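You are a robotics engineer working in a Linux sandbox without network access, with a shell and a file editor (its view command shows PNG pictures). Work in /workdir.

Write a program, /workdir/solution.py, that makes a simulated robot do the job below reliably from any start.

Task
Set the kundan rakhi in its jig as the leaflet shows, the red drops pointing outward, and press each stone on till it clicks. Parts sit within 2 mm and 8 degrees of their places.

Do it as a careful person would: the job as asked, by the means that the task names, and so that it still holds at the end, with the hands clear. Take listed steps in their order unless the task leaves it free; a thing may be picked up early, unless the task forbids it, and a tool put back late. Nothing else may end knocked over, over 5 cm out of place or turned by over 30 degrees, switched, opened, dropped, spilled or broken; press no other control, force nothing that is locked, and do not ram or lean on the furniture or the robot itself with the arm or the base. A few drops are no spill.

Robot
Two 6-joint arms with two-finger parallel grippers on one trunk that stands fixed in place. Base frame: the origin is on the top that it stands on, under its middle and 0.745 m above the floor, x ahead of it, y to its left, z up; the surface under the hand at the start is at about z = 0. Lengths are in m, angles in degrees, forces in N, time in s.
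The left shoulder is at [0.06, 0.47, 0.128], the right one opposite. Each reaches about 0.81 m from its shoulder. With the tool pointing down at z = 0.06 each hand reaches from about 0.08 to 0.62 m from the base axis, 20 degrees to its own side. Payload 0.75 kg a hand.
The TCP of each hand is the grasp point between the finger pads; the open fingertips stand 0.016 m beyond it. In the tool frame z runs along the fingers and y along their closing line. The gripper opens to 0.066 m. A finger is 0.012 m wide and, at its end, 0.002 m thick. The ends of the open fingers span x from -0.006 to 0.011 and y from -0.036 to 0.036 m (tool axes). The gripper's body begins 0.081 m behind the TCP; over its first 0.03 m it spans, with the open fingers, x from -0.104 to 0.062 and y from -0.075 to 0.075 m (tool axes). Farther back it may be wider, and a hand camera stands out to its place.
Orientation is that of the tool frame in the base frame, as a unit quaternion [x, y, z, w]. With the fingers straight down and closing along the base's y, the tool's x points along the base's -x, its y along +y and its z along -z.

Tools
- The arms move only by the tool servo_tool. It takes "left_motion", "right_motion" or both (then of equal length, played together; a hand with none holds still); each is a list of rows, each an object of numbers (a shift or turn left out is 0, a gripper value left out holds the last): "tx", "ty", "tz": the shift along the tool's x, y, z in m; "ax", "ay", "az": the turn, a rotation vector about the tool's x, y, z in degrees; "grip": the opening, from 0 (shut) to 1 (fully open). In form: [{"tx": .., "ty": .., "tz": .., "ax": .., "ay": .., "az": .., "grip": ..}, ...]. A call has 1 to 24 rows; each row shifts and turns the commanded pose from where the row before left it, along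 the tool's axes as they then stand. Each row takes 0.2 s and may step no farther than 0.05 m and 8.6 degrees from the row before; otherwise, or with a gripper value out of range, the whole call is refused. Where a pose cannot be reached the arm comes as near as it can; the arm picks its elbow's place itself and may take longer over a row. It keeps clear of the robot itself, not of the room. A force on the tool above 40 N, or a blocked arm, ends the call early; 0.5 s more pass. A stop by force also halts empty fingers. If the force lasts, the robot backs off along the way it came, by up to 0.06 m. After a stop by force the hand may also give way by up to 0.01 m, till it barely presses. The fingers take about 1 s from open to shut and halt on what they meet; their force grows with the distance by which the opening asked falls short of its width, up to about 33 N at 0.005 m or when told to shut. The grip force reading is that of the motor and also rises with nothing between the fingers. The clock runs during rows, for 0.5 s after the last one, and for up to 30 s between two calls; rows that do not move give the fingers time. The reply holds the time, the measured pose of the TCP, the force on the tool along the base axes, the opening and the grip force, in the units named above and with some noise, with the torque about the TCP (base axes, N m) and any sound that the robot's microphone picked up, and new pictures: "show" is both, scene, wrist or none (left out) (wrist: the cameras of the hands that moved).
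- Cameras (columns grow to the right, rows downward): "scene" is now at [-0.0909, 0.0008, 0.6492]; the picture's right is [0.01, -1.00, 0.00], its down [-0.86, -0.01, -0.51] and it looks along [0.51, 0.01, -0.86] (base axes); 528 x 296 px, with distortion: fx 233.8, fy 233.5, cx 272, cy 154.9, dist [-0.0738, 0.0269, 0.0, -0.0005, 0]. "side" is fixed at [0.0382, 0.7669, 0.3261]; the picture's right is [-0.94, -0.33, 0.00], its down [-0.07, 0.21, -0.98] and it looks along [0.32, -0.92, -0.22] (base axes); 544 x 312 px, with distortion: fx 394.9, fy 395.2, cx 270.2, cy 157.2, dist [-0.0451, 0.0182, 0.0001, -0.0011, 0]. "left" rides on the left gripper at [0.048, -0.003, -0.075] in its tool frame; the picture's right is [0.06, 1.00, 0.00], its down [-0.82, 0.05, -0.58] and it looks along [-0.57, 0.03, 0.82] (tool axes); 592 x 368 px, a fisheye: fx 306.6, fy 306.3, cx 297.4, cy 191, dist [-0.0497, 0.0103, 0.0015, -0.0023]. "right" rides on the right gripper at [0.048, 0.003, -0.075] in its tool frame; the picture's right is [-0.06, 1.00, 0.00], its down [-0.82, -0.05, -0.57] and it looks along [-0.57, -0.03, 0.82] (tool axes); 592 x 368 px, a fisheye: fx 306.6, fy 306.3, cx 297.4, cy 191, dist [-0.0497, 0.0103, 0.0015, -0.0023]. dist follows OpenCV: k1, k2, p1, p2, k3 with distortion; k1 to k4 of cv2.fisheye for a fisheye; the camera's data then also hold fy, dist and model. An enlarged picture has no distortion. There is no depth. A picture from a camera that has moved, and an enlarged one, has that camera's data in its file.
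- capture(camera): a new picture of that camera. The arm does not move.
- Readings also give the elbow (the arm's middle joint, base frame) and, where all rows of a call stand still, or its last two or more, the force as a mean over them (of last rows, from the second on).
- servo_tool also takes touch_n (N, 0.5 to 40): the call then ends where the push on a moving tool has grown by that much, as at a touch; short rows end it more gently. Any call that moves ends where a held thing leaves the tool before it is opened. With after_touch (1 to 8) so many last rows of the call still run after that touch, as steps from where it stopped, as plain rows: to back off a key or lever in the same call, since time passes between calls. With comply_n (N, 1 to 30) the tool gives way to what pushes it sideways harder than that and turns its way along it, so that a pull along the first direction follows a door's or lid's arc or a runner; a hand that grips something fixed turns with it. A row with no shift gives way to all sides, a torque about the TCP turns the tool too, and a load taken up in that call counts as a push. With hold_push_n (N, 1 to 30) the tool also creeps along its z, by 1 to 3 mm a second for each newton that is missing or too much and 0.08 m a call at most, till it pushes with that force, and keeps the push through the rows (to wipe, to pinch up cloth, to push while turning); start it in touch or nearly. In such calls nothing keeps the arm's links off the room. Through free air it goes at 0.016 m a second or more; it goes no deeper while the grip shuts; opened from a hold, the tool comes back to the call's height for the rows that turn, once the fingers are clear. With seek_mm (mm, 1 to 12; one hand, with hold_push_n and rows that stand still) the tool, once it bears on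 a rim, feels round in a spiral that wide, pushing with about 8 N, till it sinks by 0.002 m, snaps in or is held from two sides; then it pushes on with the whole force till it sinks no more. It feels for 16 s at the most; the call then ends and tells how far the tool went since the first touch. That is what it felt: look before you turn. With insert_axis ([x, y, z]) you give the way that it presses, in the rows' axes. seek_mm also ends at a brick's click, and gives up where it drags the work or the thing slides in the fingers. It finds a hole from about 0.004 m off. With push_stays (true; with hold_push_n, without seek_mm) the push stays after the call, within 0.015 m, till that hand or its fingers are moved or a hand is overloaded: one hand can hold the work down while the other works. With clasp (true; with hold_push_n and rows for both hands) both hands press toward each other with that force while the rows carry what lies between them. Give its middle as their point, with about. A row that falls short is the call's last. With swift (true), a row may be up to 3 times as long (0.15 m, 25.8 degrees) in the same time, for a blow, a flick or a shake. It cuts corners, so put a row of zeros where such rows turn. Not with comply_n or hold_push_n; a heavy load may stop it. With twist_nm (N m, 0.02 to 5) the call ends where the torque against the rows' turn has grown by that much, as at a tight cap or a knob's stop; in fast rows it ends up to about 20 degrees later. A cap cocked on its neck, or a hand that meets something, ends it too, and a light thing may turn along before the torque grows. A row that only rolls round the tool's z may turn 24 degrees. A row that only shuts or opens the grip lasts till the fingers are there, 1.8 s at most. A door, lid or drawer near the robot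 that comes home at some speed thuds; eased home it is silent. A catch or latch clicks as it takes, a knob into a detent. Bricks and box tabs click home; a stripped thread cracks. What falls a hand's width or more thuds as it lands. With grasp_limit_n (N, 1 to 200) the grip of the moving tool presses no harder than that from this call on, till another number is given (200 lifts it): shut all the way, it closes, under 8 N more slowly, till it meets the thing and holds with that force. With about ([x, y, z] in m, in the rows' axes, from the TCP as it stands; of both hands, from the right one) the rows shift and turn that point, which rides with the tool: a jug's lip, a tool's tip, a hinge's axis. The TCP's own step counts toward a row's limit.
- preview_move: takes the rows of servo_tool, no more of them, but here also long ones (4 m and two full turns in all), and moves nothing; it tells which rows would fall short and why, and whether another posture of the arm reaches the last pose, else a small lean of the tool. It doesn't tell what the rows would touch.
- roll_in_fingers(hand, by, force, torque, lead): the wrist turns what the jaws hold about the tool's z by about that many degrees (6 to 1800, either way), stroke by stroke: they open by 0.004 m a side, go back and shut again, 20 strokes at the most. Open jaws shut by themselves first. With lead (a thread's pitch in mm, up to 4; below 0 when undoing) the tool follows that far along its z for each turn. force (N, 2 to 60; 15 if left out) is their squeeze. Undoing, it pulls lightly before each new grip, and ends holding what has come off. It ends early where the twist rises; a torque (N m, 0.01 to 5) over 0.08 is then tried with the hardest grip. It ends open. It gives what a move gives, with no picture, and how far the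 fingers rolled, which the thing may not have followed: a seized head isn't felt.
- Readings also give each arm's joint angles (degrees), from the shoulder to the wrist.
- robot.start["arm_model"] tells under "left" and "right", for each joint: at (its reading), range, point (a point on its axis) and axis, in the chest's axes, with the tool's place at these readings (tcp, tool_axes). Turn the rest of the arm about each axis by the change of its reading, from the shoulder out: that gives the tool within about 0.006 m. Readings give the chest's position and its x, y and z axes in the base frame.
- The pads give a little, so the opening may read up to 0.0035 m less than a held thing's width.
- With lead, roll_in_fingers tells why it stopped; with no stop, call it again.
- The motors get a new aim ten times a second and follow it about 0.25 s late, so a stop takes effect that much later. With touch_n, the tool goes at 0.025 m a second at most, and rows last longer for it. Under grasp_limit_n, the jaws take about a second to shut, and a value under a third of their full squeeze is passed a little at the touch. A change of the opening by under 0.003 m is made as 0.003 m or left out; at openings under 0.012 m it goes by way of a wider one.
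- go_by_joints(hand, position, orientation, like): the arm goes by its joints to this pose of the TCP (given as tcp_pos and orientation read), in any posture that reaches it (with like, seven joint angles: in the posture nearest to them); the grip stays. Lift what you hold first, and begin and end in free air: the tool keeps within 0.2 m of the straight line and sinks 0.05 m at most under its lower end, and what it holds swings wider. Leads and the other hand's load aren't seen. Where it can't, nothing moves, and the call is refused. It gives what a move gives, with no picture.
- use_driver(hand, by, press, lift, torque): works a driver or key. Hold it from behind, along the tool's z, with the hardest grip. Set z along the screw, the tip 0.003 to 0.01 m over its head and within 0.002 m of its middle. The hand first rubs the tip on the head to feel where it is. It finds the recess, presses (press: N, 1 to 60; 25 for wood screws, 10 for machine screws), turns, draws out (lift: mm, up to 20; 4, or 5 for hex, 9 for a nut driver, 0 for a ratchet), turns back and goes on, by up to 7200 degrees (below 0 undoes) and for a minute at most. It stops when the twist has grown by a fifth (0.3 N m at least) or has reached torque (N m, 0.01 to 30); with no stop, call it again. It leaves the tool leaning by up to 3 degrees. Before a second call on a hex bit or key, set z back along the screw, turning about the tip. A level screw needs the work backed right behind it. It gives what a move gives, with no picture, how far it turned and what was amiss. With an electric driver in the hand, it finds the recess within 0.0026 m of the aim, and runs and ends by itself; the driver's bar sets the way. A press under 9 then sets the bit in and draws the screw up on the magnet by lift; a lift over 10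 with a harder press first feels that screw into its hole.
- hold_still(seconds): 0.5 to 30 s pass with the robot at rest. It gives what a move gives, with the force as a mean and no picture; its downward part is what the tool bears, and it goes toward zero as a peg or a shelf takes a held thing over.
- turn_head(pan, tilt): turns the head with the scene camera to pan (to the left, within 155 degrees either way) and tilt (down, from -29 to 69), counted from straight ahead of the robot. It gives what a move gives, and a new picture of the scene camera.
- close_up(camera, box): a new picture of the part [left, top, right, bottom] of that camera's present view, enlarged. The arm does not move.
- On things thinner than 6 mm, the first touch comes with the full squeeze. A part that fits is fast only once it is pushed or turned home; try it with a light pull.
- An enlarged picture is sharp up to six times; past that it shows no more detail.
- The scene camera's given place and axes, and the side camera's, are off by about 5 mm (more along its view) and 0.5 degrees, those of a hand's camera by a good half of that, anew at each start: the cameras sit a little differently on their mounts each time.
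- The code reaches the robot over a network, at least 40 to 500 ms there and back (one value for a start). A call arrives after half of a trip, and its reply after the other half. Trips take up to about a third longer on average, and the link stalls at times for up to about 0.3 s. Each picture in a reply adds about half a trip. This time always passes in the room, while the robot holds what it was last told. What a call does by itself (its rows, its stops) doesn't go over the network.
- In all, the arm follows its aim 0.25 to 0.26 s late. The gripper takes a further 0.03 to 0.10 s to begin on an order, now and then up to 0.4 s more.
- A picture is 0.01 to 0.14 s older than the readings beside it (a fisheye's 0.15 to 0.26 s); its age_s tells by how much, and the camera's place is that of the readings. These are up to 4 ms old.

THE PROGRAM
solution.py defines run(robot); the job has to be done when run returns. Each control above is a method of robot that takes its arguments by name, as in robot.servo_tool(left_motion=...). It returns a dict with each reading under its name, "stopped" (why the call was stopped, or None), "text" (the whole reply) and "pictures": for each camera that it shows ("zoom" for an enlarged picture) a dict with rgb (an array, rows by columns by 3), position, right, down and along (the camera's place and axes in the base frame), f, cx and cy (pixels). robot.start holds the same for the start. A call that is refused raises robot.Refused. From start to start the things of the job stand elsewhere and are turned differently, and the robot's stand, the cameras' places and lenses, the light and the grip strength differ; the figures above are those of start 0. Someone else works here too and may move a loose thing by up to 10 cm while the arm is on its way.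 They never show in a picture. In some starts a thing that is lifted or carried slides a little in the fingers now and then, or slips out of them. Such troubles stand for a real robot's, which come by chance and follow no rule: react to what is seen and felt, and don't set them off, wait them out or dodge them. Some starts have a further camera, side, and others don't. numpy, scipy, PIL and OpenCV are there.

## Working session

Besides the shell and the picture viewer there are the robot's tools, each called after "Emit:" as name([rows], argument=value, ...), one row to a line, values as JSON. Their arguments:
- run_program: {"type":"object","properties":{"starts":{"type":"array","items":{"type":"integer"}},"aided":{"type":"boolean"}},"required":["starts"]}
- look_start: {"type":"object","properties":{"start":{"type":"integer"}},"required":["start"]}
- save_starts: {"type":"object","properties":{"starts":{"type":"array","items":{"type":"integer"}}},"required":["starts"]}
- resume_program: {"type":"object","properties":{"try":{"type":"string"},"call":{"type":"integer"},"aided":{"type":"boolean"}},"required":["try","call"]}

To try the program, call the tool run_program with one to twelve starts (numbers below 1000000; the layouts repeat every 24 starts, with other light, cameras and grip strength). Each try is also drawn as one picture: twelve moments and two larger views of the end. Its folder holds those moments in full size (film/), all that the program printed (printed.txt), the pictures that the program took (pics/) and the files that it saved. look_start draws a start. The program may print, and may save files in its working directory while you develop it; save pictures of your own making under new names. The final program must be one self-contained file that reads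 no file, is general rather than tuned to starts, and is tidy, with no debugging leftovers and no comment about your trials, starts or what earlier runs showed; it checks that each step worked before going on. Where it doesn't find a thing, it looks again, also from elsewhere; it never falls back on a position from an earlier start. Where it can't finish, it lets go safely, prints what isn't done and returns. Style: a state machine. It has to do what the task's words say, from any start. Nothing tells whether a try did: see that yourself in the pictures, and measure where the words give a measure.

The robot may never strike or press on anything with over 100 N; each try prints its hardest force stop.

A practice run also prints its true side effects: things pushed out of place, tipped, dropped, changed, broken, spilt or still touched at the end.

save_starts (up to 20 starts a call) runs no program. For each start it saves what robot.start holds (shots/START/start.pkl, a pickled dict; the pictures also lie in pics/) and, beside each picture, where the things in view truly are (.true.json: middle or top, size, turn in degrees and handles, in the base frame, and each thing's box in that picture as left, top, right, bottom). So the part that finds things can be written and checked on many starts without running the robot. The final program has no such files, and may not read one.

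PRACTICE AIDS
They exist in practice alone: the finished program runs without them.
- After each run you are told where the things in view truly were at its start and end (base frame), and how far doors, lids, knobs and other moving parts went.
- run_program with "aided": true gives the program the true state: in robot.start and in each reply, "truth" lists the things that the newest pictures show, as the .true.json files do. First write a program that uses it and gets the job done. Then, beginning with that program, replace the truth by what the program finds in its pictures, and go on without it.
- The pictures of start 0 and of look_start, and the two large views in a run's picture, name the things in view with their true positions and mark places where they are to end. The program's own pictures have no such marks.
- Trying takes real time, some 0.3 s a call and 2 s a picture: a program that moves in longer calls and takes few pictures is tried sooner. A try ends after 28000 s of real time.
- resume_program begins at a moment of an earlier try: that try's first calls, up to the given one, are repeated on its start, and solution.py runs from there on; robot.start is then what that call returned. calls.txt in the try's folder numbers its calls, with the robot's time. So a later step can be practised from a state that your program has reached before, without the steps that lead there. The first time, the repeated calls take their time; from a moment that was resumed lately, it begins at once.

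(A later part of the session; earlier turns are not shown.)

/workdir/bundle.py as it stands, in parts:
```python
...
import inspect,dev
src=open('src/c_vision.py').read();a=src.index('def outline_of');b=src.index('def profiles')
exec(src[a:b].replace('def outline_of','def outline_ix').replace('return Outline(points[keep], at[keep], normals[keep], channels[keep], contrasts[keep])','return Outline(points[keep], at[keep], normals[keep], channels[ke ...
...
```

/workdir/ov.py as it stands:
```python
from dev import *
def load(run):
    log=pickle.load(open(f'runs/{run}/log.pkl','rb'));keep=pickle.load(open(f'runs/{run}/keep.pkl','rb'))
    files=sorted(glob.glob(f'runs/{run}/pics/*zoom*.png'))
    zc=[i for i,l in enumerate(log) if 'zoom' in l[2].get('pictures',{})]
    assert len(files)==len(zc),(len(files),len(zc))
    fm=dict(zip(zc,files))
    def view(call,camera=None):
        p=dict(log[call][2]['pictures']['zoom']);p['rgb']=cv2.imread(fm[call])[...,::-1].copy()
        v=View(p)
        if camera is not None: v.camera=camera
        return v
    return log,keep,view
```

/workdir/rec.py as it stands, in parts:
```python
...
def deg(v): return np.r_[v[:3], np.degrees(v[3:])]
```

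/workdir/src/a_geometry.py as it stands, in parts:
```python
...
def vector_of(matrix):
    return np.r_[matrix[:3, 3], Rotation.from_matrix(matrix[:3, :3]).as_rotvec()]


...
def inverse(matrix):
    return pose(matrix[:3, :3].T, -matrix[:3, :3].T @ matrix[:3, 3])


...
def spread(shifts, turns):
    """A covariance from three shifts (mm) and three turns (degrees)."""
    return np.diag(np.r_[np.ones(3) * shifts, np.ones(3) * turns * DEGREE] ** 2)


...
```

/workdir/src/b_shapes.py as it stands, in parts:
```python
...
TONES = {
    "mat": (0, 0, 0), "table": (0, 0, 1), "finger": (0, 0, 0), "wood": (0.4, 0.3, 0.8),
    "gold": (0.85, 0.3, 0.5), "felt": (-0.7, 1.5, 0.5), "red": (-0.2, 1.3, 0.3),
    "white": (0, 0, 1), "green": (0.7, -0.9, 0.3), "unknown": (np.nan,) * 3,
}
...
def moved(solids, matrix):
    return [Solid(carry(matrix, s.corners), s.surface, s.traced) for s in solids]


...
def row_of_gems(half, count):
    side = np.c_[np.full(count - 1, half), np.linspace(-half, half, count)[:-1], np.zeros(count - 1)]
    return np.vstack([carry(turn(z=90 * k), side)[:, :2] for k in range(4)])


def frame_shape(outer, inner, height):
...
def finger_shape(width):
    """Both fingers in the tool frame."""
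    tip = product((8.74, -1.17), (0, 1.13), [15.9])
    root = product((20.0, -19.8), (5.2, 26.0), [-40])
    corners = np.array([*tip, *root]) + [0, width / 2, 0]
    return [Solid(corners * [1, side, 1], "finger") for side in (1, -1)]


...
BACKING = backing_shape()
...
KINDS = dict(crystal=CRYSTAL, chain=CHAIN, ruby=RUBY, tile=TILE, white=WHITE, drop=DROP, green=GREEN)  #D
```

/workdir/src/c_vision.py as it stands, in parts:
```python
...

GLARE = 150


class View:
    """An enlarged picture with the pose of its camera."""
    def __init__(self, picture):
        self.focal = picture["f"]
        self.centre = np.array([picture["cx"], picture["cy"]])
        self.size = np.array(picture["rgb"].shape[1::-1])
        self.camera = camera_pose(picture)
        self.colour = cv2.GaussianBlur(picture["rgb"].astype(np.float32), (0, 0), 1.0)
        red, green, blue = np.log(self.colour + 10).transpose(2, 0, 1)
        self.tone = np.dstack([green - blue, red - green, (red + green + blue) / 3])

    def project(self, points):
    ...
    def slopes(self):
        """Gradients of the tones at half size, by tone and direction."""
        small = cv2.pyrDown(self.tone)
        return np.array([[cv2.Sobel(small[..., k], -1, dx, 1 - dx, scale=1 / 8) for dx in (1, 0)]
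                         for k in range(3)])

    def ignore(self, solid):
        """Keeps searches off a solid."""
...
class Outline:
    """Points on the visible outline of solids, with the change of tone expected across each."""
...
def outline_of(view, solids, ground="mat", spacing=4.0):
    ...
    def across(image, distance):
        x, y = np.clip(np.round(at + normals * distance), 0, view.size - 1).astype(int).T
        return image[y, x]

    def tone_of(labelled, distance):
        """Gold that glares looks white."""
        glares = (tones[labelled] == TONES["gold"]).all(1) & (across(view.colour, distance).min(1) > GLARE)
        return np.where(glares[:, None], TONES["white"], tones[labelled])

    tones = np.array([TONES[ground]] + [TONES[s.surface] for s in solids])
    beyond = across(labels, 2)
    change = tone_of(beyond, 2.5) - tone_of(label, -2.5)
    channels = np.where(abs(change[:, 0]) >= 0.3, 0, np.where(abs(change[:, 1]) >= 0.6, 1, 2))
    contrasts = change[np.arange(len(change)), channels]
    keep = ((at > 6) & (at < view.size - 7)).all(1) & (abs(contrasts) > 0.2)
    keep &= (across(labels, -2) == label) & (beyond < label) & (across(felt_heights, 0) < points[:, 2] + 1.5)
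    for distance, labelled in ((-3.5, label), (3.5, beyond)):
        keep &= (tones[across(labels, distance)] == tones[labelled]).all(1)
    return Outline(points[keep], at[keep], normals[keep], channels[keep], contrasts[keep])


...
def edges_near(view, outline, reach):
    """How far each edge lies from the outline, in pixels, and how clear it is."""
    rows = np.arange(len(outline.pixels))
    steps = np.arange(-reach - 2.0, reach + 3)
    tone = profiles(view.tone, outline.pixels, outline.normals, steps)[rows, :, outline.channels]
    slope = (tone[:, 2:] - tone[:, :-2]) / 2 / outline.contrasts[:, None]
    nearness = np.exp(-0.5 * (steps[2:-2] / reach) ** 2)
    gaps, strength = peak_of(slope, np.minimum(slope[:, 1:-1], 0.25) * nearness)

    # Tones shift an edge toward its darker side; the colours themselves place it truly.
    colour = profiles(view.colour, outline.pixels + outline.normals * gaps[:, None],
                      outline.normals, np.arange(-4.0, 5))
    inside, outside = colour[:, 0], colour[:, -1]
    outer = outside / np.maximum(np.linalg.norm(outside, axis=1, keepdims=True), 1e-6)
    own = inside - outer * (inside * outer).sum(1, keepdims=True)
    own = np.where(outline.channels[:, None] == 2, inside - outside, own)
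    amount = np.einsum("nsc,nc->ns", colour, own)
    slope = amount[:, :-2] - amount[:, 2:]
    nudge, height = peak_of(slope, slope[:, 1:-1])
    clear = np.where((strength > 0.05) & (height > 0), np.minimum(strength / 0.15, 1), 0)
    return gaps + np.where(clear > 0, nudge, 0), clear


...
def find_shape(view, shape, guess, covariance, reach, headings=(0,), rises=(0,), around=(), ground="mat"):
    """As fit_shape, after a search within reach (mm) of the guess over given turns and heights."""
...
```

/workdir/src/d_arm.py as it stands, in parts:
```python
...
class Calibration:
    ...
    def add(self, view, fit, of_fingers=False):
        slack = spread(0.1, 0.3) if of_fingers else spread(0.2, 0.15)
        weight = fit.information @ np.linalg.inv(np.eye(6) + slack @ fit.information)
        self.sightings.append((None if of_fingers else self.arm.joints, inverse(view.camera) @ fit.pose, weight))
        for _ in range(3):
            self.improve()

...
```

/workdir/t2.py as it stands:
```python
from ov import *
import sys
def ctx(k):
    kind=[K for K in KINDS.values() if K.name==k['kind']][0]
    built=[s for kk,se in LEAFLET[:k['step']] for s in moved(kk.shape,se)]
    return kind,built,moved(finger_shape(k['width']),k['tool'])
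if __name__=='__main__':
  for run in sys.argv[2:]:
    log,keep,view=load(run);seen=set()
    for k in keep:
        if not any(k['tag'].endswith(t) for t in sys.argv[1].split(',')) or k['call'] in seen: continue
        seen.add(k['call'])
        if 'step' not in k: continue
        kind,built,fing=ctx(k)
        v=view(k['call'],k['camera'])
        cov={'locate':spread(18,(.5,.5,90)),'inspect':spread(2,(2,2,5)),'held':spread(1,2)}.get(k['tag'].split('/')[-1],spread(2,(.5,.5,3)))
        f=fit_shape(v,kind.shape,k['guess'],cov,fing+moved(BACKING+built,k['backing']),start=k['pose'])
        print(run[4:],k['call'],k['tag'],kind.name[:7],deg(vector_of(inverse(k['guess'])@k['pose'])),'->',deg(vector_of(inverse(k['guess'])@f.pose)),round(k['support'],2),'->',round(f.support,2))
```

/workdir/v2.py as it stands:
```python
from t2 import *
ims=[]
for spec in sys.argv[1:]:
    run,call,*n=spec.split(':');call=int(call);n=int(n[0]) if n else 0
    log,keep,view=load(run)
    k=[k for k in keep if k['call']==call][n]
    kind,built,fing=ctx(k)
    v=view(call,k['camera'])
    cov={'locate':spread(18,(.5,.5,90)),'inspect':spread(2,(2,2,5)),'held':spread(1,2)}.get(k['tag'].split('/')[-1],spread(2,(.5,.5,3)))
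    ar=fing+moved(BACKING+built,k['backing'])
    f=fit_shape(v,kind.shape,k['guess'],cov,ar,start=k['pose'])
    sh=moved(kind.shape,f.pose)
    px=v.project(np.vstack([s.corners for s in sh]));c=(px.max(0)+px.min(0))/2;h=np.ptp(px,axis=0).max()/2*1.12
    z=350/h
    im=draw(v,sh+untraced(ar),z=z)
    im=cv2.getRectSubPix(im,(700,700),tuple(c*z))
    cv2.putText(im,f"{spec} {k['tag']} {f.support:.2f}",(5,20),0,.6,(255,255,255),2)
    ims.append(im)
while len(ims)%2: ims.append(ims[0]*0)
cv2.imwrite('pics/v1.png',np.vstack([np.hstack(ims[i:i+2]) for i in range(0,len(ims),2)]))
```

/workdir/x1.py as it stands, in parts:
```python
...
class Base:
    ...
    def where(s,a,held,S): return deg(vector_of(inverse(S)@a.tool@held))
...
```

View /workdir/pics/v1.png

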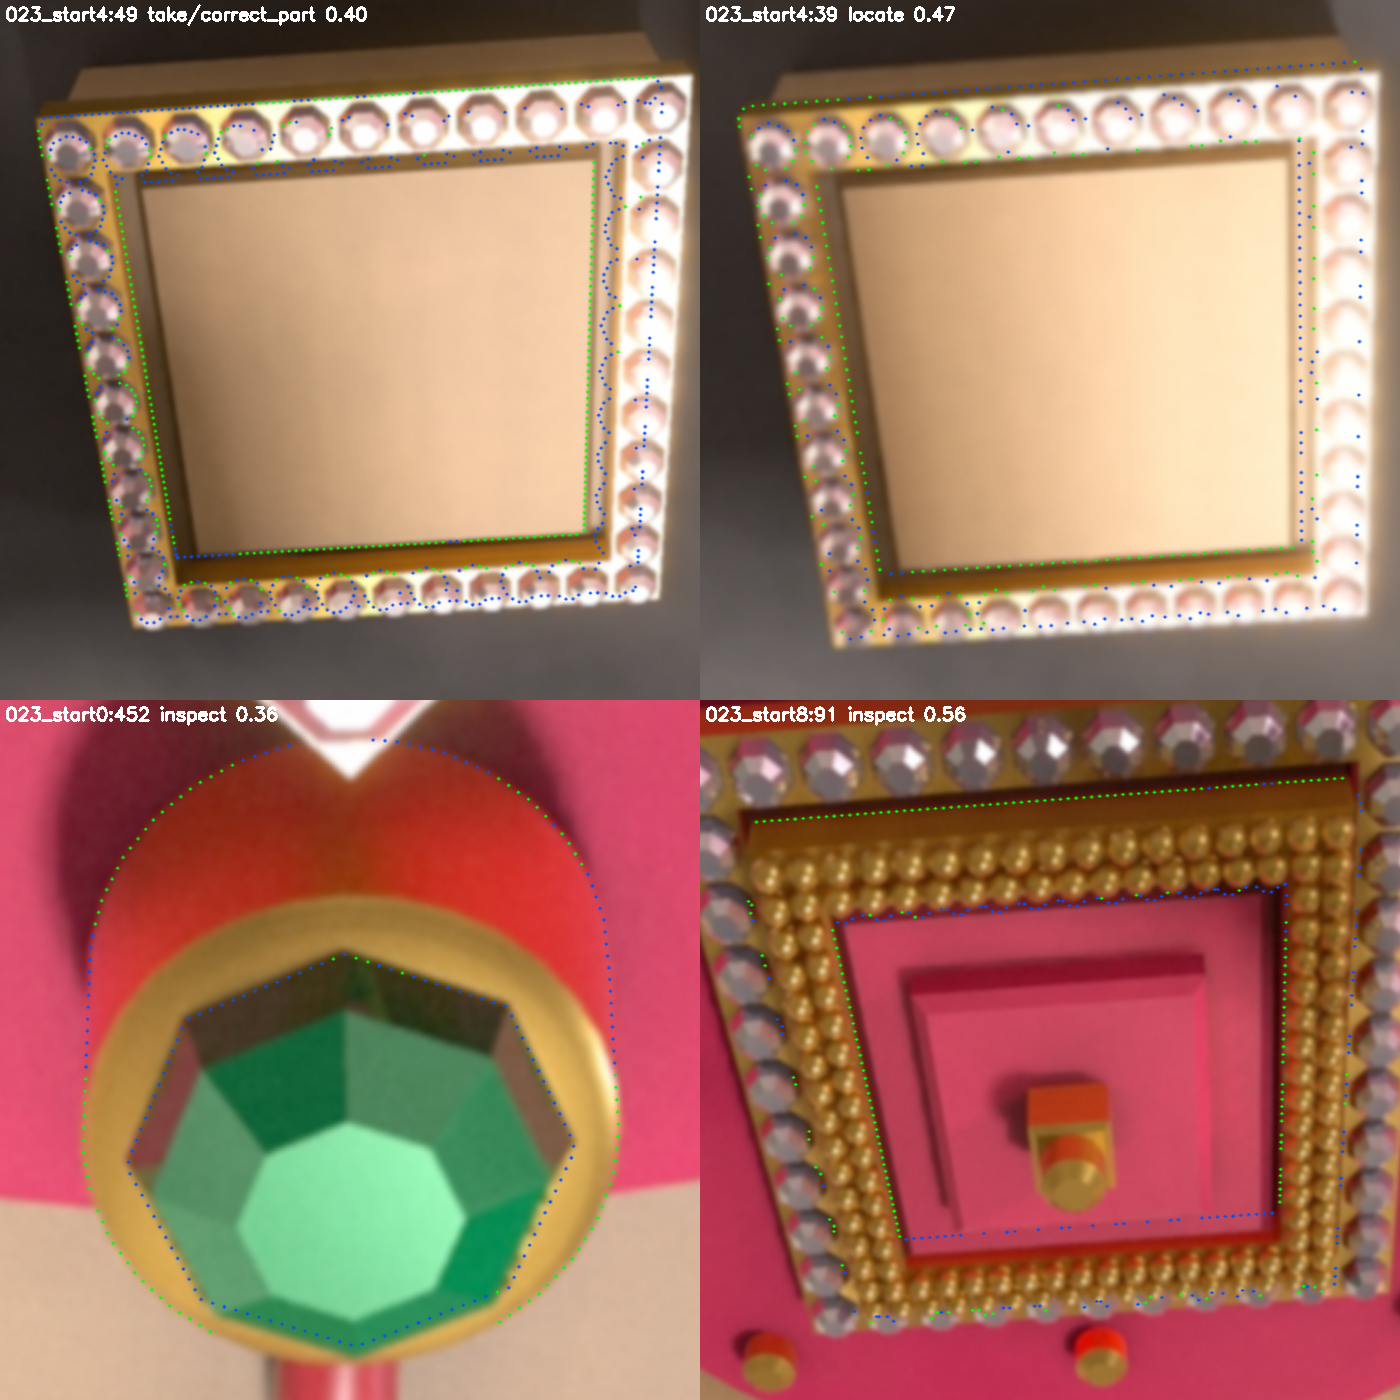

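```bash
cd /workdir && cat src/a_geometry.py src/f_plan.py src/e_survey.py && python3 - <<'E'
p='src/c_vision.py';s=open(p).read()
old=s[s.index('    def tone_of(labelled, distance):'):s.index('    for distance, labelled in ((-3.5')]
new='''    tones = np.array([TONES[ground]] + [TONES[s.surface] for s in solids])
    beyond = across(labels, 2)
    change = tones[beyond] - tones[label]
    channels = np.where(abs(change[:, 0]) >= 0.3, 0, np.where(abs(change[:, 1]) >= 0.6, 1, 2))
    contrasts = change[np.arange(len(change)), channels]
    keep = ((at > 6) & (at < view.size - 7)).all(1) & (abs(contrasts) > 0.2)
    keep &= (across(labels, -2) == label) & (beyond < label) & (across(felt_heights, 0) < points[:, 2] + 1.5)
'''
s=s.replace(old,new)
s=s.replace('''    return Outline(points[keep]''','''
    # Gold that glares is as white as a crystal: it tells no edge against one, and counts as gold against the rest.
    by_white = (tones[[label, beyond]] == TONES["white"]).all(2).any(0)
    keep &= ~by_white | (channels > 0) | (across(view.glare, 2.5) == 0)
    channels[(channels == 0) & ~by_white] = 3
    return Outline(points[keep]''')
s=s.replace('''        self.tone = np.dstack([green - blue, red - green, (red + green + blue) / 3])
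''','''        self.glare = np.clip((self.colour.min(2) - 150) / 90, 0, 1)
        self.tone = np.dstack([green - blue, red - green, (red + green + blue) / 3, green - blue + 0.85 * self.glare])
''')
s=s.replace('''GLARE = 150


''','')
s=s.replace('''for k in range(3)])

    def ignore''','''for k in range(4)])

    def ignore''')
s=s.replace('''    own = np.where(outline.channels[:, None] == 2, inside - outside, own)
''','''    by_brightness = (outline.channels == 2) | (outline.channels == 3) & (inside.min(1) > 170)
    own = np.where(by_brightness[:, None], inside - outside, own)
''')
open(p,'w').write(s)
E
cat > t3.py <<'E'
from t2 import *
sz=float(sys.argv[1])
for run in sys.argv[2:]:
    log,keep,view=load(run);seen=set();done=set()
    for k in keep:
        if k['tag']!='locate' or k['call'] in seen: continue
        seen.add(k['call'])
        if 'step' in k:
            if k['step'] in done: continue
            done.add(k['step'])
        kind=[K for K in KINDS.values() if K.name==k['kind']][0]
        v=view(k['call'],k['camera']);t=time.time()
        f=find_shape(v,kind.shape,k['guess'],spread((18,18,sz),(.5,.5,90)),18,range(0,kind.period,15 if kind.is_stone else 6),around=moved(finger_shape(k['width']),k['tool']))
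        print(run,k['call'],kind.name[:7],deg(vector_of(inverse(k['guess'])@k['pose']))[[0,1,2,5]],deg(vector_of(inverse(k['guess'])@f.pose))[[0,1,2,5]],round(k['support'],2),'->',round(f.support,2),round(time.time()-t,1))
E
python3 t3.py 1 023_start4 023_start13 023_start8 023_start0 018_start3 018_start13 018_start8
```

```text
"""Sets the kundan rakhi in its jig, part by part in the leaflet's order.

Lengths are in millimetres; poses are 4 x 4 matrices. Every position comes from
fitting a model of the thing to an enlarged picture of a hand camera.
"""
from dataclasses import dataclass, field
from functools import cached_property
from itertools import product

import cv2
import numpy as np
from scipy.spatial.transform import Rotation

DEGREE = np.pi / 180


# ------------------------------------------------------------------ geometry

def pose(rotation=np.eye(3), at=(0, 0, 0)):
    matrix = np.eye(4)
    matrix[:3, :3] = rotation
    matrix[:3, 3] = at
    return matrix


def shift(x=0.0, y=0.0, z=0.0):
    return pose(at=(x, y, z))


def motion(vector):
    """The pose for three shifts and a rotation vector."""
    return pose(cv2.Rodrigues(np.array(vector[3:], float))[0], vector[:3])


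def vector_of(matrix):
    return np.r_[matrix[:3, 3], Rotation.from_matrix(matrix[:3, :3]).as_rotvec()]


def turn(x=0.0, y=0.0, z=0.0):
    """The pose for a rotation vector in degrees."""
    return motion([0, 0, 0, x * DEGREE, y * DEGREE, z * DEGREE])


def inverse(matrix):
    return pose(matrix[:3, :3].T, -matrix[:3, :3].T @ matrix[:3, 3])


def carry(matrix, points):
    return np.asarray(points, float) @ matrix[:3, :3].T + matrix[:3, 3]


def adjoint(matrix):
    """Carries a small motion from a frame into the frame in which its pose is given."""
    rotation = matrix[:3, :3]
    lever = np.cross(matrix[:3, 3], rotation.T).T
    return np.block([[rotation, lever], [np.zeros((3, 3)), rotation]])


def heading(matrix):
    return np.arctan2(matrix[1, 0] - matrix[0, 1], matrix[0, 0] + matrix[1, 1]) / DEGREE


def lean(matrix):
    return np.arccos(np.clip(matrix[2, 2], -1, 1)) / DEGREE


def levelled(matrix):
    return shift(*matrix[:3, 3]) @ turn(z=heading(matrix))


def spread(shifts, turns):
    """A covariance from three shifts (mm) and three turns (degrees)."""
    return np.diag(np.r_[np.ones(3) * shifts, np.ones(3) * turns * DEGREE] ** 2)


def wrapped(angle, period=360.0):
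    return (angle + period / 2) % period - period / 2


DOWN = turn(y=180)


# ------------------------------------------------------------------- planning

# Corners of the gripper's body in the tool frame.
BODY = np.array(list(product((-104, 62), (-75, 75), (-81, -111))), float)
LEAFLET_FOOT = 165.0
LEAFLET_SLOPE = np.tan(25 * DEGREE)


def strain(arm, tool, backing):
    """How awkward a pose is for an arm; infinite if it is out of reach or too near the leaflet or the table."""
    body = carry(tool, BODY) - backing[:3, 3]
    if (body[:, 0] > LEAFLET_FOOT + LEAFLET_SLOPE * (body[:, 2] + FELT_HEIGHT)).any() or body[:, 2].min() < 15:
        return np.inf
    joints = arm.joints_for(tool)
    if joints is None:
        return np.inf
    return (max(arm.chain.stretch(tool) - 555, 0) / 16) ** 2 + (joints[5] / (150 * DEGREE)) ** 4


def grasps_of(kind):
    """Poses of the tool on a part, each with its cost, the upright ones first."""
    tilts, flips = sorted(range(-32, 33, 4), key=abs), (0, 180) if kind.tips[0] else (0,)
    for tilt, side, flip in product(tilts, range(0, 360, kind.period), flips):
        tips = turn(z=side) @ shift(*kind.tips) @ shift(z=3.5 * abs(np.sin(tilt * DEGREE)))
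        yield (tilt / (8 if kind.is_stone else 11)) ** 2, tips @ turn(z=flip) @ turn(y=tilt) @ DOWN @ shift(*-FINGERTIP)


def best_seat(arm, kind, seat, grasp, backing):
    """Of a seat's equal turns, the easiest one that keeps the fingers off the borders, and its strain."""
    turns = [seat @ turn(z=angle) for angle in range(0, 360, kind.period)]
    return min(((strain(arm, backing @ turned @ grasp, backing), turned) for turned in turns
                if abs((turned @ grasp)[:2, 1] @ seat[:2, 3]) <= 0.3 * np.hypot(*seat[:2, 3])),
               key=lambda option: option[0], default=(np.inf, seat))


def best_grasp(arm, kind, part, seat, backing):
    """The grasp with which an arm best takes a part and sets it on its seat, and its cost."""
    best = np.inf, None
    for cost, grasp in grasps_of(kind):
        if cost < best[0]:
            cost += strain(arm, part @ grasp, backing)
        if cost < best[0]:
            cost += best_seat(arm, kind, seat, grasp, backing)[0]
        if cost < best[0]:
            best = cost, grasp
    return best


def facing(arm, point, rotation, distance):
    """The tool's pose at which its camera sees a point from a distance, just clear of the fingertips."""
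    ray = FINGERTIP + [8, 0, 0] - arm.mount[:3, 3]
    return shift(*point) @ rotation @ shift(*-arm.mount[:3, 3] - ray * distance / np.linalg.norm(ray))


def varied_views(arm, backing, count):
    """Poses that show the backing with the joints set as differently as can be, the easiest first."""
    options = []
    tilts = [(0, 0), (20, 0), (-20, 0), (0, 20), (0, -25), (15, -20), (-15, -20), (15, 20), (-15, 20), (0, 35)]
    for yaw, tilt, distance in product(range(-173, 180, 30), tilts, (150, 190)):
        tool = facing(arm, backing[:3, 3], turn(z=yaw) @ DOWN @ turn(*tilt), distance)
        tips = carry(tool, FINGERTIP + [[0, 36, 0], [0, -36, 0]])
        cost = strain(arm, tool, backing) if tips[:, 2].min() > backing[2, 3] + 35 else np.inf
        if cost < 6:
            options.append((cost + np.hypot(*tilt) / 10 - distance / 100, arm.joints_for(tool), tool))
    chosen = sorted(options, key=lambda option: option[0])[:1]
    while len(chosen) < min(count, len(options)):
        chosen.append(max(options, key=lambda option: min(
            np.linalg.norm((option[1] - other[1]) * [1, 1, 1, 1, 1, 0.4]) for other in chosen)))
    return [tool for _, _, tool in chosen[:1] + sorted(chosen[1:], key=lambda option: option[1][5])]


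# --------------------------------------------------------------------- survey

# The share of a thing's patch that its telling surface takes at the least.
SHARES = {"wood": 1.0, "gold": 0.45, "white": 0.15, "red": 0.15, "green": 0.15}


@dataclass
class Patch:
    """Something that stands out from its ground, as seen from straight above."""
    middle: np.ndarray
    width: float
    shares: dict
    ground: str

    def doubt(self, width, surface):
        """How unlike it is to a thing of a given width and surface that lies on the mat."""
        colour = 3 * max(1 - self.shares[surface] / SHARES[surface], 0)
        foreign = 3 * min(max(self.shares[gem] / SHARES[gem] for gem in {"red", "green"} - {surface}), 1)
        size = (self.width - width - 3) / (1.5 + 0.04 * width)
        return colour ** 2 + foreign ** 2 + size ** 2 + 6 * (self.ground != "mat")


def chart_of(views, middle, reach, step):
    """A level around a point: its points, and their tones against those of the mat."""
    across = np.arange(-reach, reach, step)
    points = np.dstack([*np.meshgrid(across, across), np.zeros((len(across),) * 2)]) + middle
    tones, margins = np.zeros(points.shape, np.float32), np.zeros(points.shape[:2])
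    for view in views:
        pixels = view.project(points).astype(np.float32)
        margin = np.minimum(pixels, view.size - 1 - pixels).min(2)
        better = margin > margins
        tones[better] = cv2.remap(view.tone, pixels, None, cv2.INTER_LINEAR)[better]
        margins[better] = margin[better]
    seen = tones[margins > 0]
    tones -= np.median(seen[seen[:, 2] < np.percentile(seen[:, 2], 20)], 0)
    tones[margins <= 0] = TONES["table"]
    return points, tones


def patches_on(views, middle, reach, step):
    """What stands out within reach of a point, taken to lie at that point's height."""
    def worked(image, operation, diameter):
        return cv2.morphologyEx(image, operation, cv2.getStructuringElement(cv2.MORPH_ELLIPSE, (diameter,) * 2))

    points, tones = chart_of(views, middle, reach, step)
    light = tones[..., 2].copy()
    tones[..., 2] -= worked(worked(light, cv2.MORPH_CLOSE, 15 // step), cv2.MORPH_OPEN, 75 // step)
    marked = np.uint8((np.hypot(tones[..., 0], tones[..., 1]) > 0.27) | (tones[..., 2] > 0.5))
    marked = worked(marked, cv2.MORPH_CLOSE, 3)
    _, holes, sizes, _ = cv2.connectedComponentsWithStats(1 - marked, connectivity=4)
    marked[sizes[holes, cv2.CC_STAT_AREA] < (40 / step) ** 2] = 1
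    count, labels = cv2.connectedComponents(worked(marked, cv2.MORPH_OPEN, 9))
    depth = cv2.distanceTransform(marked, cv2.DIST_L2, 5)
    surfaces = np.array([TONES[surface] / np.linalg.norm(TONES[surface]) for surface in SHARES])
    patches = []
    for own in (labels == label for label in range(1, count)):
        width = (2 * depth[own].max() - 1) * step
        if np.ptp(points[own], axis=0).max() < 1.6 * width + 25:
            amounts = tones[own] @ surfaces.T
            shares = np.bincount(amounts.argmax(1), amounts.max(1) > 0.4, len(SHARES)) / own.sum()
            beside = (worked(np.uint8(own), cv2.MORPH_DILATE, 21 // step) > 0) & ~own
            patches.append(Patch(points[own].mean(0), width, dict(zip(SHARES, shares)),
                                 "table" if np.percentile(light[beside], 75) > 0.55 else "mat"))
    return patches
023_start4 39 crystal [ 2.52  3.58 -2.94  0.14] [1.85 2.27 0.66 0.12] 0.37 -> 0.58 0.1
023_start13 38 crystal [ 0.07  6.43 -0.83  0.09] [-0.07  5.93 -0.09  0.  ] 0.45 -> 0.59 0.1
023_start8 38 crystal [ 4.35  1.4  -0.6  -0.08] [ 4.21  1.07 -0.03 -0.18] 0.5 -> 0.68 0.1
023_start8 62 ball ch [ 3.52  2.48 -1.14 -0.07] [ 3.51  2.44 -1.07 -0.07] 0.79 -> 0.78 0.2
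023_start0 39 crystal [ 4.49 -0.55  0.29 -0.14] [ 4.5  -0.55  0.26 -0.13] 0.67 -> 0.67 0.1
023_start0 75 ball ch [ 4.14  0.98  0.38 -0.15] [ 4.15  0.99  0.35 -0.13] 0.6 -> 0.59 0.3
023_start0 104 ruby bo [ 5.31 -0.46 -0.41 -0.11] [ 5.3  -0.46 -0.39 -0.11] 0.81 -> 0.82 0.1
023_start0 136 centre  [ 2.45 -0.07  0.8   0.33] [ 2.47 -0.07  0.75  0.33] 0.9 -> 0.91 0.2
023_start0 190 white s [-2.55 -0.42  0.96  0.29] [-2.49 -0.37  0.8   0.07] 0.84 -> 0.91 0.0
023_start0 220 red dro [-3.63  0.18  1.08  0.59] [-3.54  0.18  0.91  0.57] 0.92 -> 0.96 0.2
023_start0 257 red dro [-3.89  0.58  0.51  0.89] [-3.87  0.59  0.38  0.88] 0.69 -> 0.75 0.2
023_start0 290 red dro [-3.48 -0.03  1.19 -1.11] [-3.58 -0.03  0.72 -1.17] 0.64 -> 0.69 0.2
023_start0 341 red dro [-2.28 -0.12  0.84  0.11] [-2.38 -0.12  0.61  0.06] 0.83 -> 0.86 0.2
023_start0 392 green s [-3.35 -0.55  0.31 -1.13] [-3.33 -0.56  0.27 -1.17] 0.87 -> 0.88 0.0
023_start0 420 green s [-3.32  0.17  0.55  1.03] [-3.29  0.2   0.46  0.96] 0.83 -> 0.83 0.0
023_start0 454 green s [-2.31  0.74  0.07 -0.1 ] [-2.31  0.74  0.06 -0.08] 0.85 -> 0.85 0.0
023_start0 482 green s [-2.99 -0.3   0.81 -0.44] [-3.   -0.22  0.55 -0.51] 0.62 -> 0.62 0.0
018_start3 39 crystal [1.79 1.74 0.21 0.03] [1.79 1.73 0.17 0.04] 0.71 -> 0.72 0.2
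018_start3 74 ball ch [ 0.51  3.14 -0.16  0.05] [ 0.51  3.14 -0.16  0.05] 0.66 -> 0.66 0.3
018_start3 108 ruby bo [-0.89  1.19 -0.98  0.94] [-0.92  1.19 -0.91  0.95] 0.75 -> 0.76 0.1
018_start3 135 centre  [-1.1   1.17 -0.88  0.83] [-1.1   1.18 -0.85  0.83] 0.95 -> 0.95 0.2
018_start3 193 white s [-2.13 -1.57  1.37 -0.27] [-2.06 -1.51  1.19 -0.12] 0.85 -> 0.91 0.0
018_start3 220 red dro [-1.89 -2.36  1.33  0.67] [-1.78 -2.37  1.14  0.61] 0.92 -> 0.96 0.2
018_start3 259 red dro [-2.01 -3.08  1.29  1.37] [-1.94 -3.09  0.96  1.46] 0.75 -> 0.81 0.2
018_start3 285 red dro [-3.43 -1.26  0.41 -0.42] [-3.41 -1.24  0.51 -0.55] 0.74 -> 0.79 0.2
018_start3 316 red dro [-1.44 -1.1   1.38 -3.38] [-1.58 -1.09  1.07 -3.45] 0.8 -> 0.86 0.2
018_start3 345 green s [-1.3  -1.53 -0.01  0.47] [-1.3  -1.53 -0.01  0.56] 0.87 -> 0.87 0.0
018_start3 373 green s [-2.35 -2.63 -0.36 -3.12] [-2.38 -2.63 -0.2  -3.12] 0.53 -> 0.53 0.0
018_start3 399 green s [-0.92 -2.29  0.69 -1.47] [-0.88 -2.26  0.57 -1.8 ] 0.81 -> 0.81 0.0
018_start3 425 green s [-1.01 -3.09  1.38 -0.92] [-0.99 -2.99  1.   -0.88] 0.65 -> 0.63 0.0
018_start13 38 crystal [0.1  2.19 0.02 0.17] [0.1  2.19 0.01 0.16] 0.51 -> 0.52 0.1
018_start13 69 ball ch [-3.89  9.84 -7.18  0.19] [-4.69  5.76 -1.68  0.12] 0.62 -> 0.71 0.3
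018_start8 38 crystal [ 4.51  2.11 -2.41 -0.  ] [ 4.1   1.36 -0.94 -0.13] 0.47 -> 0.68 0.1
018_start8 65 ball ch [ 3.34  2.86 -1.2  -0.12] [ 3.31  2.79 -1.08 -0.16] 0.77 -> 0.77 0.3
```

```bash
cd /workdir && sed -i 's/tones\[better\] = cv2.remap(view.tone, pixels, None, cv2.INTER_LINEAR)\[better\]/tones[better] = cv2.remap(view.tone, pixels, None, cv2.INTER_LINEAR)[better, :3]/' src/e_survey.py && cat > t4.py <<'E'
from t2 import *
for run in sys.argv[1:]:
    log,keep,view=load(run);B=None
    for k in keep:
        if not k['tag'].startswith('inspect') or 'backing' in k['tag']: continue
        if 'step' not in k: print(k.keys());break
        kind,built,fing=ctx(k)
        v=view(k['call'],k['camera']);ar=fing+moved(BACKING+built,k['backing'])
        out=[]
        for cov in (spread((2,2,.15),(.3,.3,5)),spread(2,(2,2,5))):
            f=find_shape(v,kind.shape,k['guess'],cov,4,around=ar,headings=range(-30,31,6) if kind.is_stone else (0,))
            out+=[deg(vector_of(inverse(k['guess'])@f.pose)),round(f.support,2)]
        print(run[4:],k['call'],kind.name[:7],*out)
E
python3 t4.py 023_start0 023_start8 018_start3
cat > t5.py <<'E'
from t2 import *
for run in sys.argv[1:]:
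    log,keep,view=load(run);B=None
    for k in keep:
        if not k['tag'].endswith('held'): continue
        kind,built,fing=ctx(k)
        v=view(k['call'],k['camera']);ar=fing+moved(BACKING+built,k['backing'])
        t=time.time()
        f=find_shape(v,kind.shape,k['guess'],spread(1,(2,2,20)),3,around=ar,headings=range(-36,37,6) if kind.is_stone else (0,))
        print(run[4:],k['call'],kind.name[:7],deg(vector_of(inverse(k['guess'])@k['pose'])),round(k['support'],2),deg(vector_of(inverse(k['guess'])@f.pose)),round(f.support,2),round(time.time()-t,1))
E
python3 t5.py 023_start0 023_start8
```

```text
start0 73 crystal [ 0.12  0.13  0.07  0.02 -0.32  0.14] 0.59 [ 0.13  0.13  0.07  0.08 -0.51  0.14] 0.55
start0 102 ball ch [-0.03  0.64  0.04  0.06 -0.31 -0.33] 0.6 [ 0.13  0.7  -0.31  0.05 -1.31 -0.37] 0.61
start0 134 ruby bo [-0.25 -0.23 -0.1   0.07 -0.09  0.11] 0.78 [-0.09 -0.2  -0.44  0.27 -0.54  0.11] 0.78
start0 159 centre  [-0.11 -0.07 -0.3  -0.08 -0.17 -0.25] 0.97 [ 0.04 -0.07 -0.62 -0.18 -0.68 -0.28] 0.97
start0 218 white s [-0.09 -0.07 -0.01  0.03 -0.02  0.08] 0.5 [-0.12 -0.21  0.83  1.32 -1.98 -0.2 ] 0.59
start0 255 red dro [ 0.06 -0.01  0.08 -0.06  0.   -0.31] 0.86 [-0.31 -0.    0.59 -0.05  0.45 -0.35] 0.84
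start0 287 red dro [-0.08  0.02  0.12  0.03 -0.16 24.22] 0.7 [-0.17  0.01  0.66  0.19 -0.54 24.53] 0.73
start0 338 red dro [-0.18 -0.01  0.06 -0.11  0.09 -0.8 ] 0.54 [-0.28 -0.07  0.51 -0.63  2.67  2.38] 0.61
start0 388 red dro [ 0.04 -0.02  0.   -0.03  0.19  0.51] 0.79 [-0.04 -0.02  0.24 -0.13  2.54  0.54] 0.85
start0 417 green s [ 0.1   0.06  0.13 -0.02 -0.02  0.6 ] 0.62 [-0.12  0.23  0.73 -0.28 -0.18  0.41] 0.61
start0 452 green s [ 0.08  0.17  0.05 -0.04 -0.   -2.36] 0.39 [-0.07  0.01  0.28 -0.99  0.72  0.68] 0.36
start0 480 green s [-0.18 -0.17  0.25 -0.06 -0.11 -0.76] 0.71 [-0.4  -0.36  0.81 -0.23  0.16 -0.4 ] 0.71
start0 518 green s [-0.48 -0.03  0.05  0.08  0.03  0.99] 0.57 [-0.48 -0.14  0.6   1.39  0.17 -0.12] 0.55
start8 60 crystal [-0.31 -0.18  0.14  0.36 -0.03  0.02] 0.66 [-0.31 -0.19  0.19  0.44 -0.1  -0.01] 0.66
start8 91 ball ch [ 0.08  0.04  0.   -0.01 -0.   -0.05] 0.66 [-0.35 -1.48  2.31 -1.78 -0.3  -0.25] 0.56
start3 72 crystal [ 0.06  0.14 -0.03  0.03 -0.42  0.32] 0.64 [ 0.11  0.14 -0.13  0.13 -0.75  0.33] 0.68
start3 106 ball ch [ 0.14  0.1   0.03 -0.01 -0.21  0.39] 0.54 [-0.08 -0.27  0.82  2.5  -0.55  1.3 ] 0.54
start3 133 ruby bo [-0.02 -0.21 -0.11  0.09 -0.04  0.25] 0.78 [ 0.08 -0.18 -0.39  0.39 -0.38  0.29] 0.79
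start3 162 centre  [ 0.17  0.43 -0.31 -0.08 -0.03  0.19] 0.82 [ 0.18  0.33 -0.53 -0.41 -0.06  0.2 ] 0.84
start3 218 white s [-0.16 -0.05 -0.    0.06  0.02  2.26] 0.56 [ 0.71  0.29 -0.59  1.15 -3.69  0.03] 0.58
start3 257 red dro [ 0.05 -0.02  0.1  -0.06 -0.1   0.96] 0.77 [-0.38  0.04  0.67  0.09  0.34  0.73] 0.74
start3 282 red dro [-0.08  0.07  0.09  0.05 -0.12 -2.22] 0.72 [-0.15  0.1   0.64  0.08 -0.56 -2.58] 0.73
start3 313 red dro [-0.19 -0.01  0.01 -0.33  0.21 -1.22] 0.72 [-0.22 -0.08  0.46 -1.06  1.32 -0.68] 0.75
start3 341 red dro [ 0.07  0.08 -0.    0.05  0.15 -0.01] 0.76 [-0.04  0.12  0.12  0.55  2.28 -0.23] 0.83
start3 370 green s [ 0.05  0.05  0.11  0.02 -0.03 -6.28] 0.59 [-0.15  0.21  0.7  -0.41 -0.63 -6.18] 0.62
start3 396 green s [-0.02  0.33  0.04 -0.01 -0.02 -3.94] 0.58 [ 0.32  0.57  0.14  2.79 -3.94 -2.02] 0.64
start3 423 green s [ 0.38 -0.73  0.17 -0.02 -0.1  -0.37] 0.59 [-0.01 -0.99  1.05 -0.08  0.44  0.13] 0.62
start3 456 green s [ 1.43 -0.05  0.07  0.01  0.03  3.27] 0.49 [ 1.38 -0.12  0.53  0.54  0.09  0.87] 0.46
start0 61 crystal [-0.05  0.27  0.22 -0.08 -0.25 -0.06] 0.64 [-0.05  0.27  0.22 -0.06 -0.25 -0.06] 0.63 0.1
start0 85 ball ch [-0.16 -0.13 -0.14  0.18 -0.18  0.45] 0.73 [-0.16 -0.13 -0.14  0.18 -0.18  0.44] 0.72 0.1
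start0 122 ruby bo [-0.09  0.39 -0.    0.11 -0.01  0.39] 0.68 [-0.09  0.39 -0.    0.11 -0.02  0.39] 0.68 0.1
start0 146 centre  [ 0.01 -0.02  0.03 -0.1   0.05  0.19] 0.86 [ 0.01 -0.02  0.04 -0.08  0.05  0.2 ] 0.85 0.1
start0 202 white s [-0.11 -0.6  -1.6  -0.04  0.09 -0.05] 0.61 [-0.11 -0.59 -1.61 -0.04  0.07 -0.06] 0.61 0.1
start0 238 red dro [-0.47  0.17  0.07  0.18 -0.57 -1.09] 0.84 [-0.47  0.17  0.07  0.18 -0.57 -1.11] 0.84 0.1
start0 267 red dro [-0.13 -0.25 -0.89 -3.44 -0.22 -0.18] 0.45 [-0.06 -0.26 -1.32 -3.27  0.7  24.86] 0.77 0.1
start0 314 red dro [-0.29  0.14 -0.13  0.46  2.04 -0.26] 0.56 [-0.33  0.15 -0.54  0.31  1.13 -0.24] 0.58 0.2
start0 364 red dro [-0.27 -0.27  0.72  1.74  4.83  0.46] 0.62 [-0.27 -0.27  0.72  1.72  4.83  0.48] 0.6 0.2
start0 403 green s [ 0.38 -0.45  0.03 -0.96 -0.97 -0.24] 0.58 [ 0.38 -0.46  0.02 -0.98 -0.94 -0.35] 0.58 0.1
start0 434 green s [-0.36 -0.17 -2.24 -0.32  1.05  0.03] 0.64 [-0.36 -0.17 -2.24 -0.33  1.05  0.05] 0.64 0.1
start0 465 green s [-0.19 -0.36  0.76 -0.33 -0.39 -0.4 ] 0.68 [-0.18 -0.36  0.75 -0.31 -0.37 -0.51] 0.67 0.1
start0 494 green s [-0.41 -0.3  -0.13 -0.02 -0.45  0.36] 0.65 [-0.41 -0.3  -0.13 -0.01 -0.45  0.49] 0.65 0.1
start8 48 crystal [ 0.1  -0.4   0.83  0.23 -0.29 -0.28] 0.71 [ 0.1  -0.4   0.82  0.23 -0.29 -0.28] 0.71 0.0
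start8 71 ball ch [-0.4  -0.53  1.61 -0.4  -0.63 -0.28] 0.71 [-0.4  -0.53  1.61 -0.4  -0.63 -0.28] 0.71 0.1
```

```bash
cd /workdir && sed -n '/choose 4/,$p' runs/023_start0/notes.txt | grep -E "plan|sunk|held|lowered|push|eased|settled"; python3 v2.py 023_start0:434 023_start0:202 023_start0:364 023_start0:314
```

```text
[159 248s]   plan right 4.0 0.7 [ 360.53 -129.38   20.  ] tilt 8
[188 322s]   plan right 2.4 0.7 [ 360.9  -125.79   20.4 ] tilt 12
[197 335s]   settled 1 [-1.93  1.7  -0.42] [ 0.66 -0.24  0.26] 428
[199 338s]    width -1.0 sunk 0.6
[202 342s]    bring/held [-0.11 -0.6  -1.6  -0.04  0.09 -0.05] 0.61 105
[206 348s]   settled 1 [-0.01  1.01  1.4 ] [-0.35 -0.36 -0.55] 564
[210 352s]    lowered [ 0.33  0.07  1.71 -0.09 -0.1   0.13] 1.0
[211 353s]      push 6 [-0.67 -1.63 -0.17] 2.0
[212 354s]      push 9 [-0.66 -1.13 -1.17] 10.8
[213 356s]      eased [-0.71 -1.78 -0.65] -2.2
[218 361s]   plan right 5.1 0.4 [ 406.12 -126.5    20.27] tilt 16
[226 373s]   settled 1 [ 0.84 -0.53 -0.36] [0.01 0.13 0.35] 461
[228 376s]    width -1.0 sunk 1.4
[233 382s]   settled 1 [-0.28  0.18 -0.22] [-0.23 -0.16  0.08] 461
[235 385s]    width -1.0 sunk -0.0
[238 390s]    bring/held [-0.47  0.17  0.07  0.18 -0.57 -1.09] 0.84 248
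[243 396s]   settled 1 [ 1.12 -0.13  2.97] [0.29 0.13 0.  ] 574
[245 398s]    lowered [-0.33 -0.15  1.72 -0.31  0.16 -0.16] 1.0
[246 399s]      push 6 [-0.38 -0.44 -0.62] 5.2
[247 401s]      push 9 [-0.41 -0.46 -0.69] 12.4
[248 402s]      push 12 [-0.42 -0.57 -0.86] 14.3
[249 403s]      push 15 [-0.13 -0.62 -1.66] 19.9
[250 404s]      eased [-0.1  -0.53 -1.58] 7.3
[255 410s]   plan right 2.7 0.4 [ 317.79 -166.6    20.34] tilt 8
[262 421s]   settled 1 [-0.35 -0.33 -0.07] [-0.25  0.37  0.49] 433
[264 424s]    width -1.0 sunk -0.1
[267 429s]    bring/held [-0.13 -0.25 -0.89 -3.44 -0.22 -0.18] 0.45 130
[271 434s]   settled 1 [ 0.88 -0.37 -2.01] [-0.39  0.39  0.59] 561
[278 442s]    lowered [-0.48  0.26  1.97  0.4  -0.08 -0.04] 1.6
[279 443s]      push 6 [-0.03 -0.24 -0.44] 9.4
[280 444s]      push 9 [-0.11 -0.59 -0.36] 7.9
[281 446s]      push 12 [-0.29 -0.27 -1.34] 16.7
[282 447s]      eased [-0.27 -0.25 -1.22] 2.9
[287 452s]   plan right 7.1 0.4 [362.3  -86.54  20.44] tilt 12
[301 477s]   settled 1.3 [ 0.58 -0.35 -0.01] [-0.14 -0.43 -0.3 ] 472
[303 480s]    width -1.0 sunk 1.5
[308 486s]   settled 1 [-0.87  0.28  0.26] [-0.31  0.1   0.37] 471
[310 489s]    width -1.0 sunk -0.3
[314 500s]    bring/held [-0.29  0.14 -0.13  0.46  2.04 -0.26] 0.56 155
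[325 514s]   settled 1.6 [ 0.83 -1.06 -2.09] [-0.19  0.31  1.21] 585
[330 520s]    lowered [-0.07  0.29  1.11  0.07  0.15  0.15] 1.6
[331 521s]      push 6 [-0.34 -0.48 -1.14] 7.6
[332 522s]      push 9 [-0.33 -0.15 -1.76] 8.1
[333 523s]      eased [-0.36 -0.16 -1.77] 1.6
[338 528s]   plan right 1.3 0.7 [405.38 -46.75  20.7 ] tilt 4
[347 547s]   settled 1 [ 1.21 -0.77  2.52] [0.32 0.39 0.31] 564
[349 550s]    width -1.0 sunk 2.9
[358 560s]   settled 1 [0.45 0.75 0.65] [ 0.82 -0.08  0.03] 564
[360 563s]    width -1.0 sunk 0.8
[364 572s]    bring/held [-0.27 -0.27  0.72  1.74  4.83  0.46] 0.62 148
[373 583s]   settled 1.3 [ 0.45 -1.65 -5.98] [-0.33  0.29  0.02] 575
[380 590s]    lowered [-0.09 -0.23  1.78  0.46 -0.07 -0.03] 1.6
[381 592s]      push 6 [ 0.33 -0.02 -0.56] 7.0
[382 593s]      push 9 [ 0.3  -0.26 -0.74] 7.4
[383 594s]      eased [ 0.25 -0.16 -1.36] 2.6
[388 599s]   plan left 3.5 0.7 [320.   -49.06  22.02] tilt 8
[398 621s]   settled 1 [-1.26 -2.59  6.2 ] [-0.63 -0.4   0.45] 565
[400 624s]    width -1.4 sunk -0.4
[403 628s]    bring/held [ 0.38 -0.45  0.03 -0.96 -0.97 -0.24] 0.58 120
[407 634s]   settled 1 [-1.47 -1.01  1.29] [-0.5   0.    0.75] 499
[410 637s]    lowered [-0.38  0.26  1.81 -0.09 -0.1  -0.91] 4.4
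[411 638s]      push 6 [-0.6   0.47 -1.28] 6.7
[412 639s]      eased [-0.71  0.37 -1.28] 2.4
[417 644s]   plan right 8.2 0.7 [ 361.08 -166.48   20.56] tilt 16
[429 667s]   settled 1.3 [-1.48  0.41  0.13] [0.67 0.4  0.22] 384
[431 670s]    width -1.0 sunk 0.8
[434 676s]    bring/held [-0.36 -0.17 -2.24 -0.32  1.05  0.03] 0.64 124
[439 682s]   settled 1 [ 0.69  0.29 -5.08] [0.46 0.14 0.62] 577
[444 687s]    lowered [ 0.54 -0.41  1.98 -0.22 -0.23 -0.32] 0.9
[445 688s]      push 6 [-0.54 -1.84 -0.04] 2.7
[446 690s]      push 9 [-0.42 -1.43 -1.03] 7.9
[447 691s]      eased [-0.22 -1.75  0.85] 2.0
[452 696s]   plan right 0.3 0.0 [ 316.81 -126.91   20.31] tilt 4
[460 709s]   settled 1 [0.82 0.34 0.6 ] [ 0.55 -0.27 -0.41] 431
[462 712s]    width -1.0 sunk 0.8
[465 717s]    bring/held [-0.19 -0.36  0.76 -0.33 -0.39 -0.4 ] 0.68 137
[470 723s]   settled 1 [1.21 0.23 3.68] [0.13 0.34 0.87] 555
[473 726s]    lowered [-0.2  -0.14  1.97 -0.19 -0.08 -0.27] 1.6
[474 727s]      push 6 [-0.03 -0.31 -1.02] 5.0
[475 729s]      eased [-0.   -0.34 -1.03] 2.7
[480 734s]   plan right 2.3 1.6 [405.4  -86.4   19.82] tilt 4
[488 746s]   settled 1 [0.02 0.34 1.59] [-0.32 -0.19  0.5 ] 539
[490 749s]    width -1.0 sunk 0.6
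[494 757s]    bring/held [-0.41 -0.3  -0.13 -0.02 -0.45  0.36] 0.65 148
[505 771s]   settled 1.3 [ 2.53 -0.33  1.93] [ 0.21 -0.64  0.24] 579
[509 775s]    lowered [ 1.29  0.57  1.7  -0.52 -0.03  0.01] 1.0
[510 776s]      push 6 [-0.1  -0.26 -0.21] 5.6
[511 778s]      push 9 [-0.25 -0.49 -0.5 ] 5.6
[512 779s]      push 12 [-0.12 -0.28 -1.59] 9.6
[513 780s]      eased [ 0.11 -0.62 -1.39] 5.2
```

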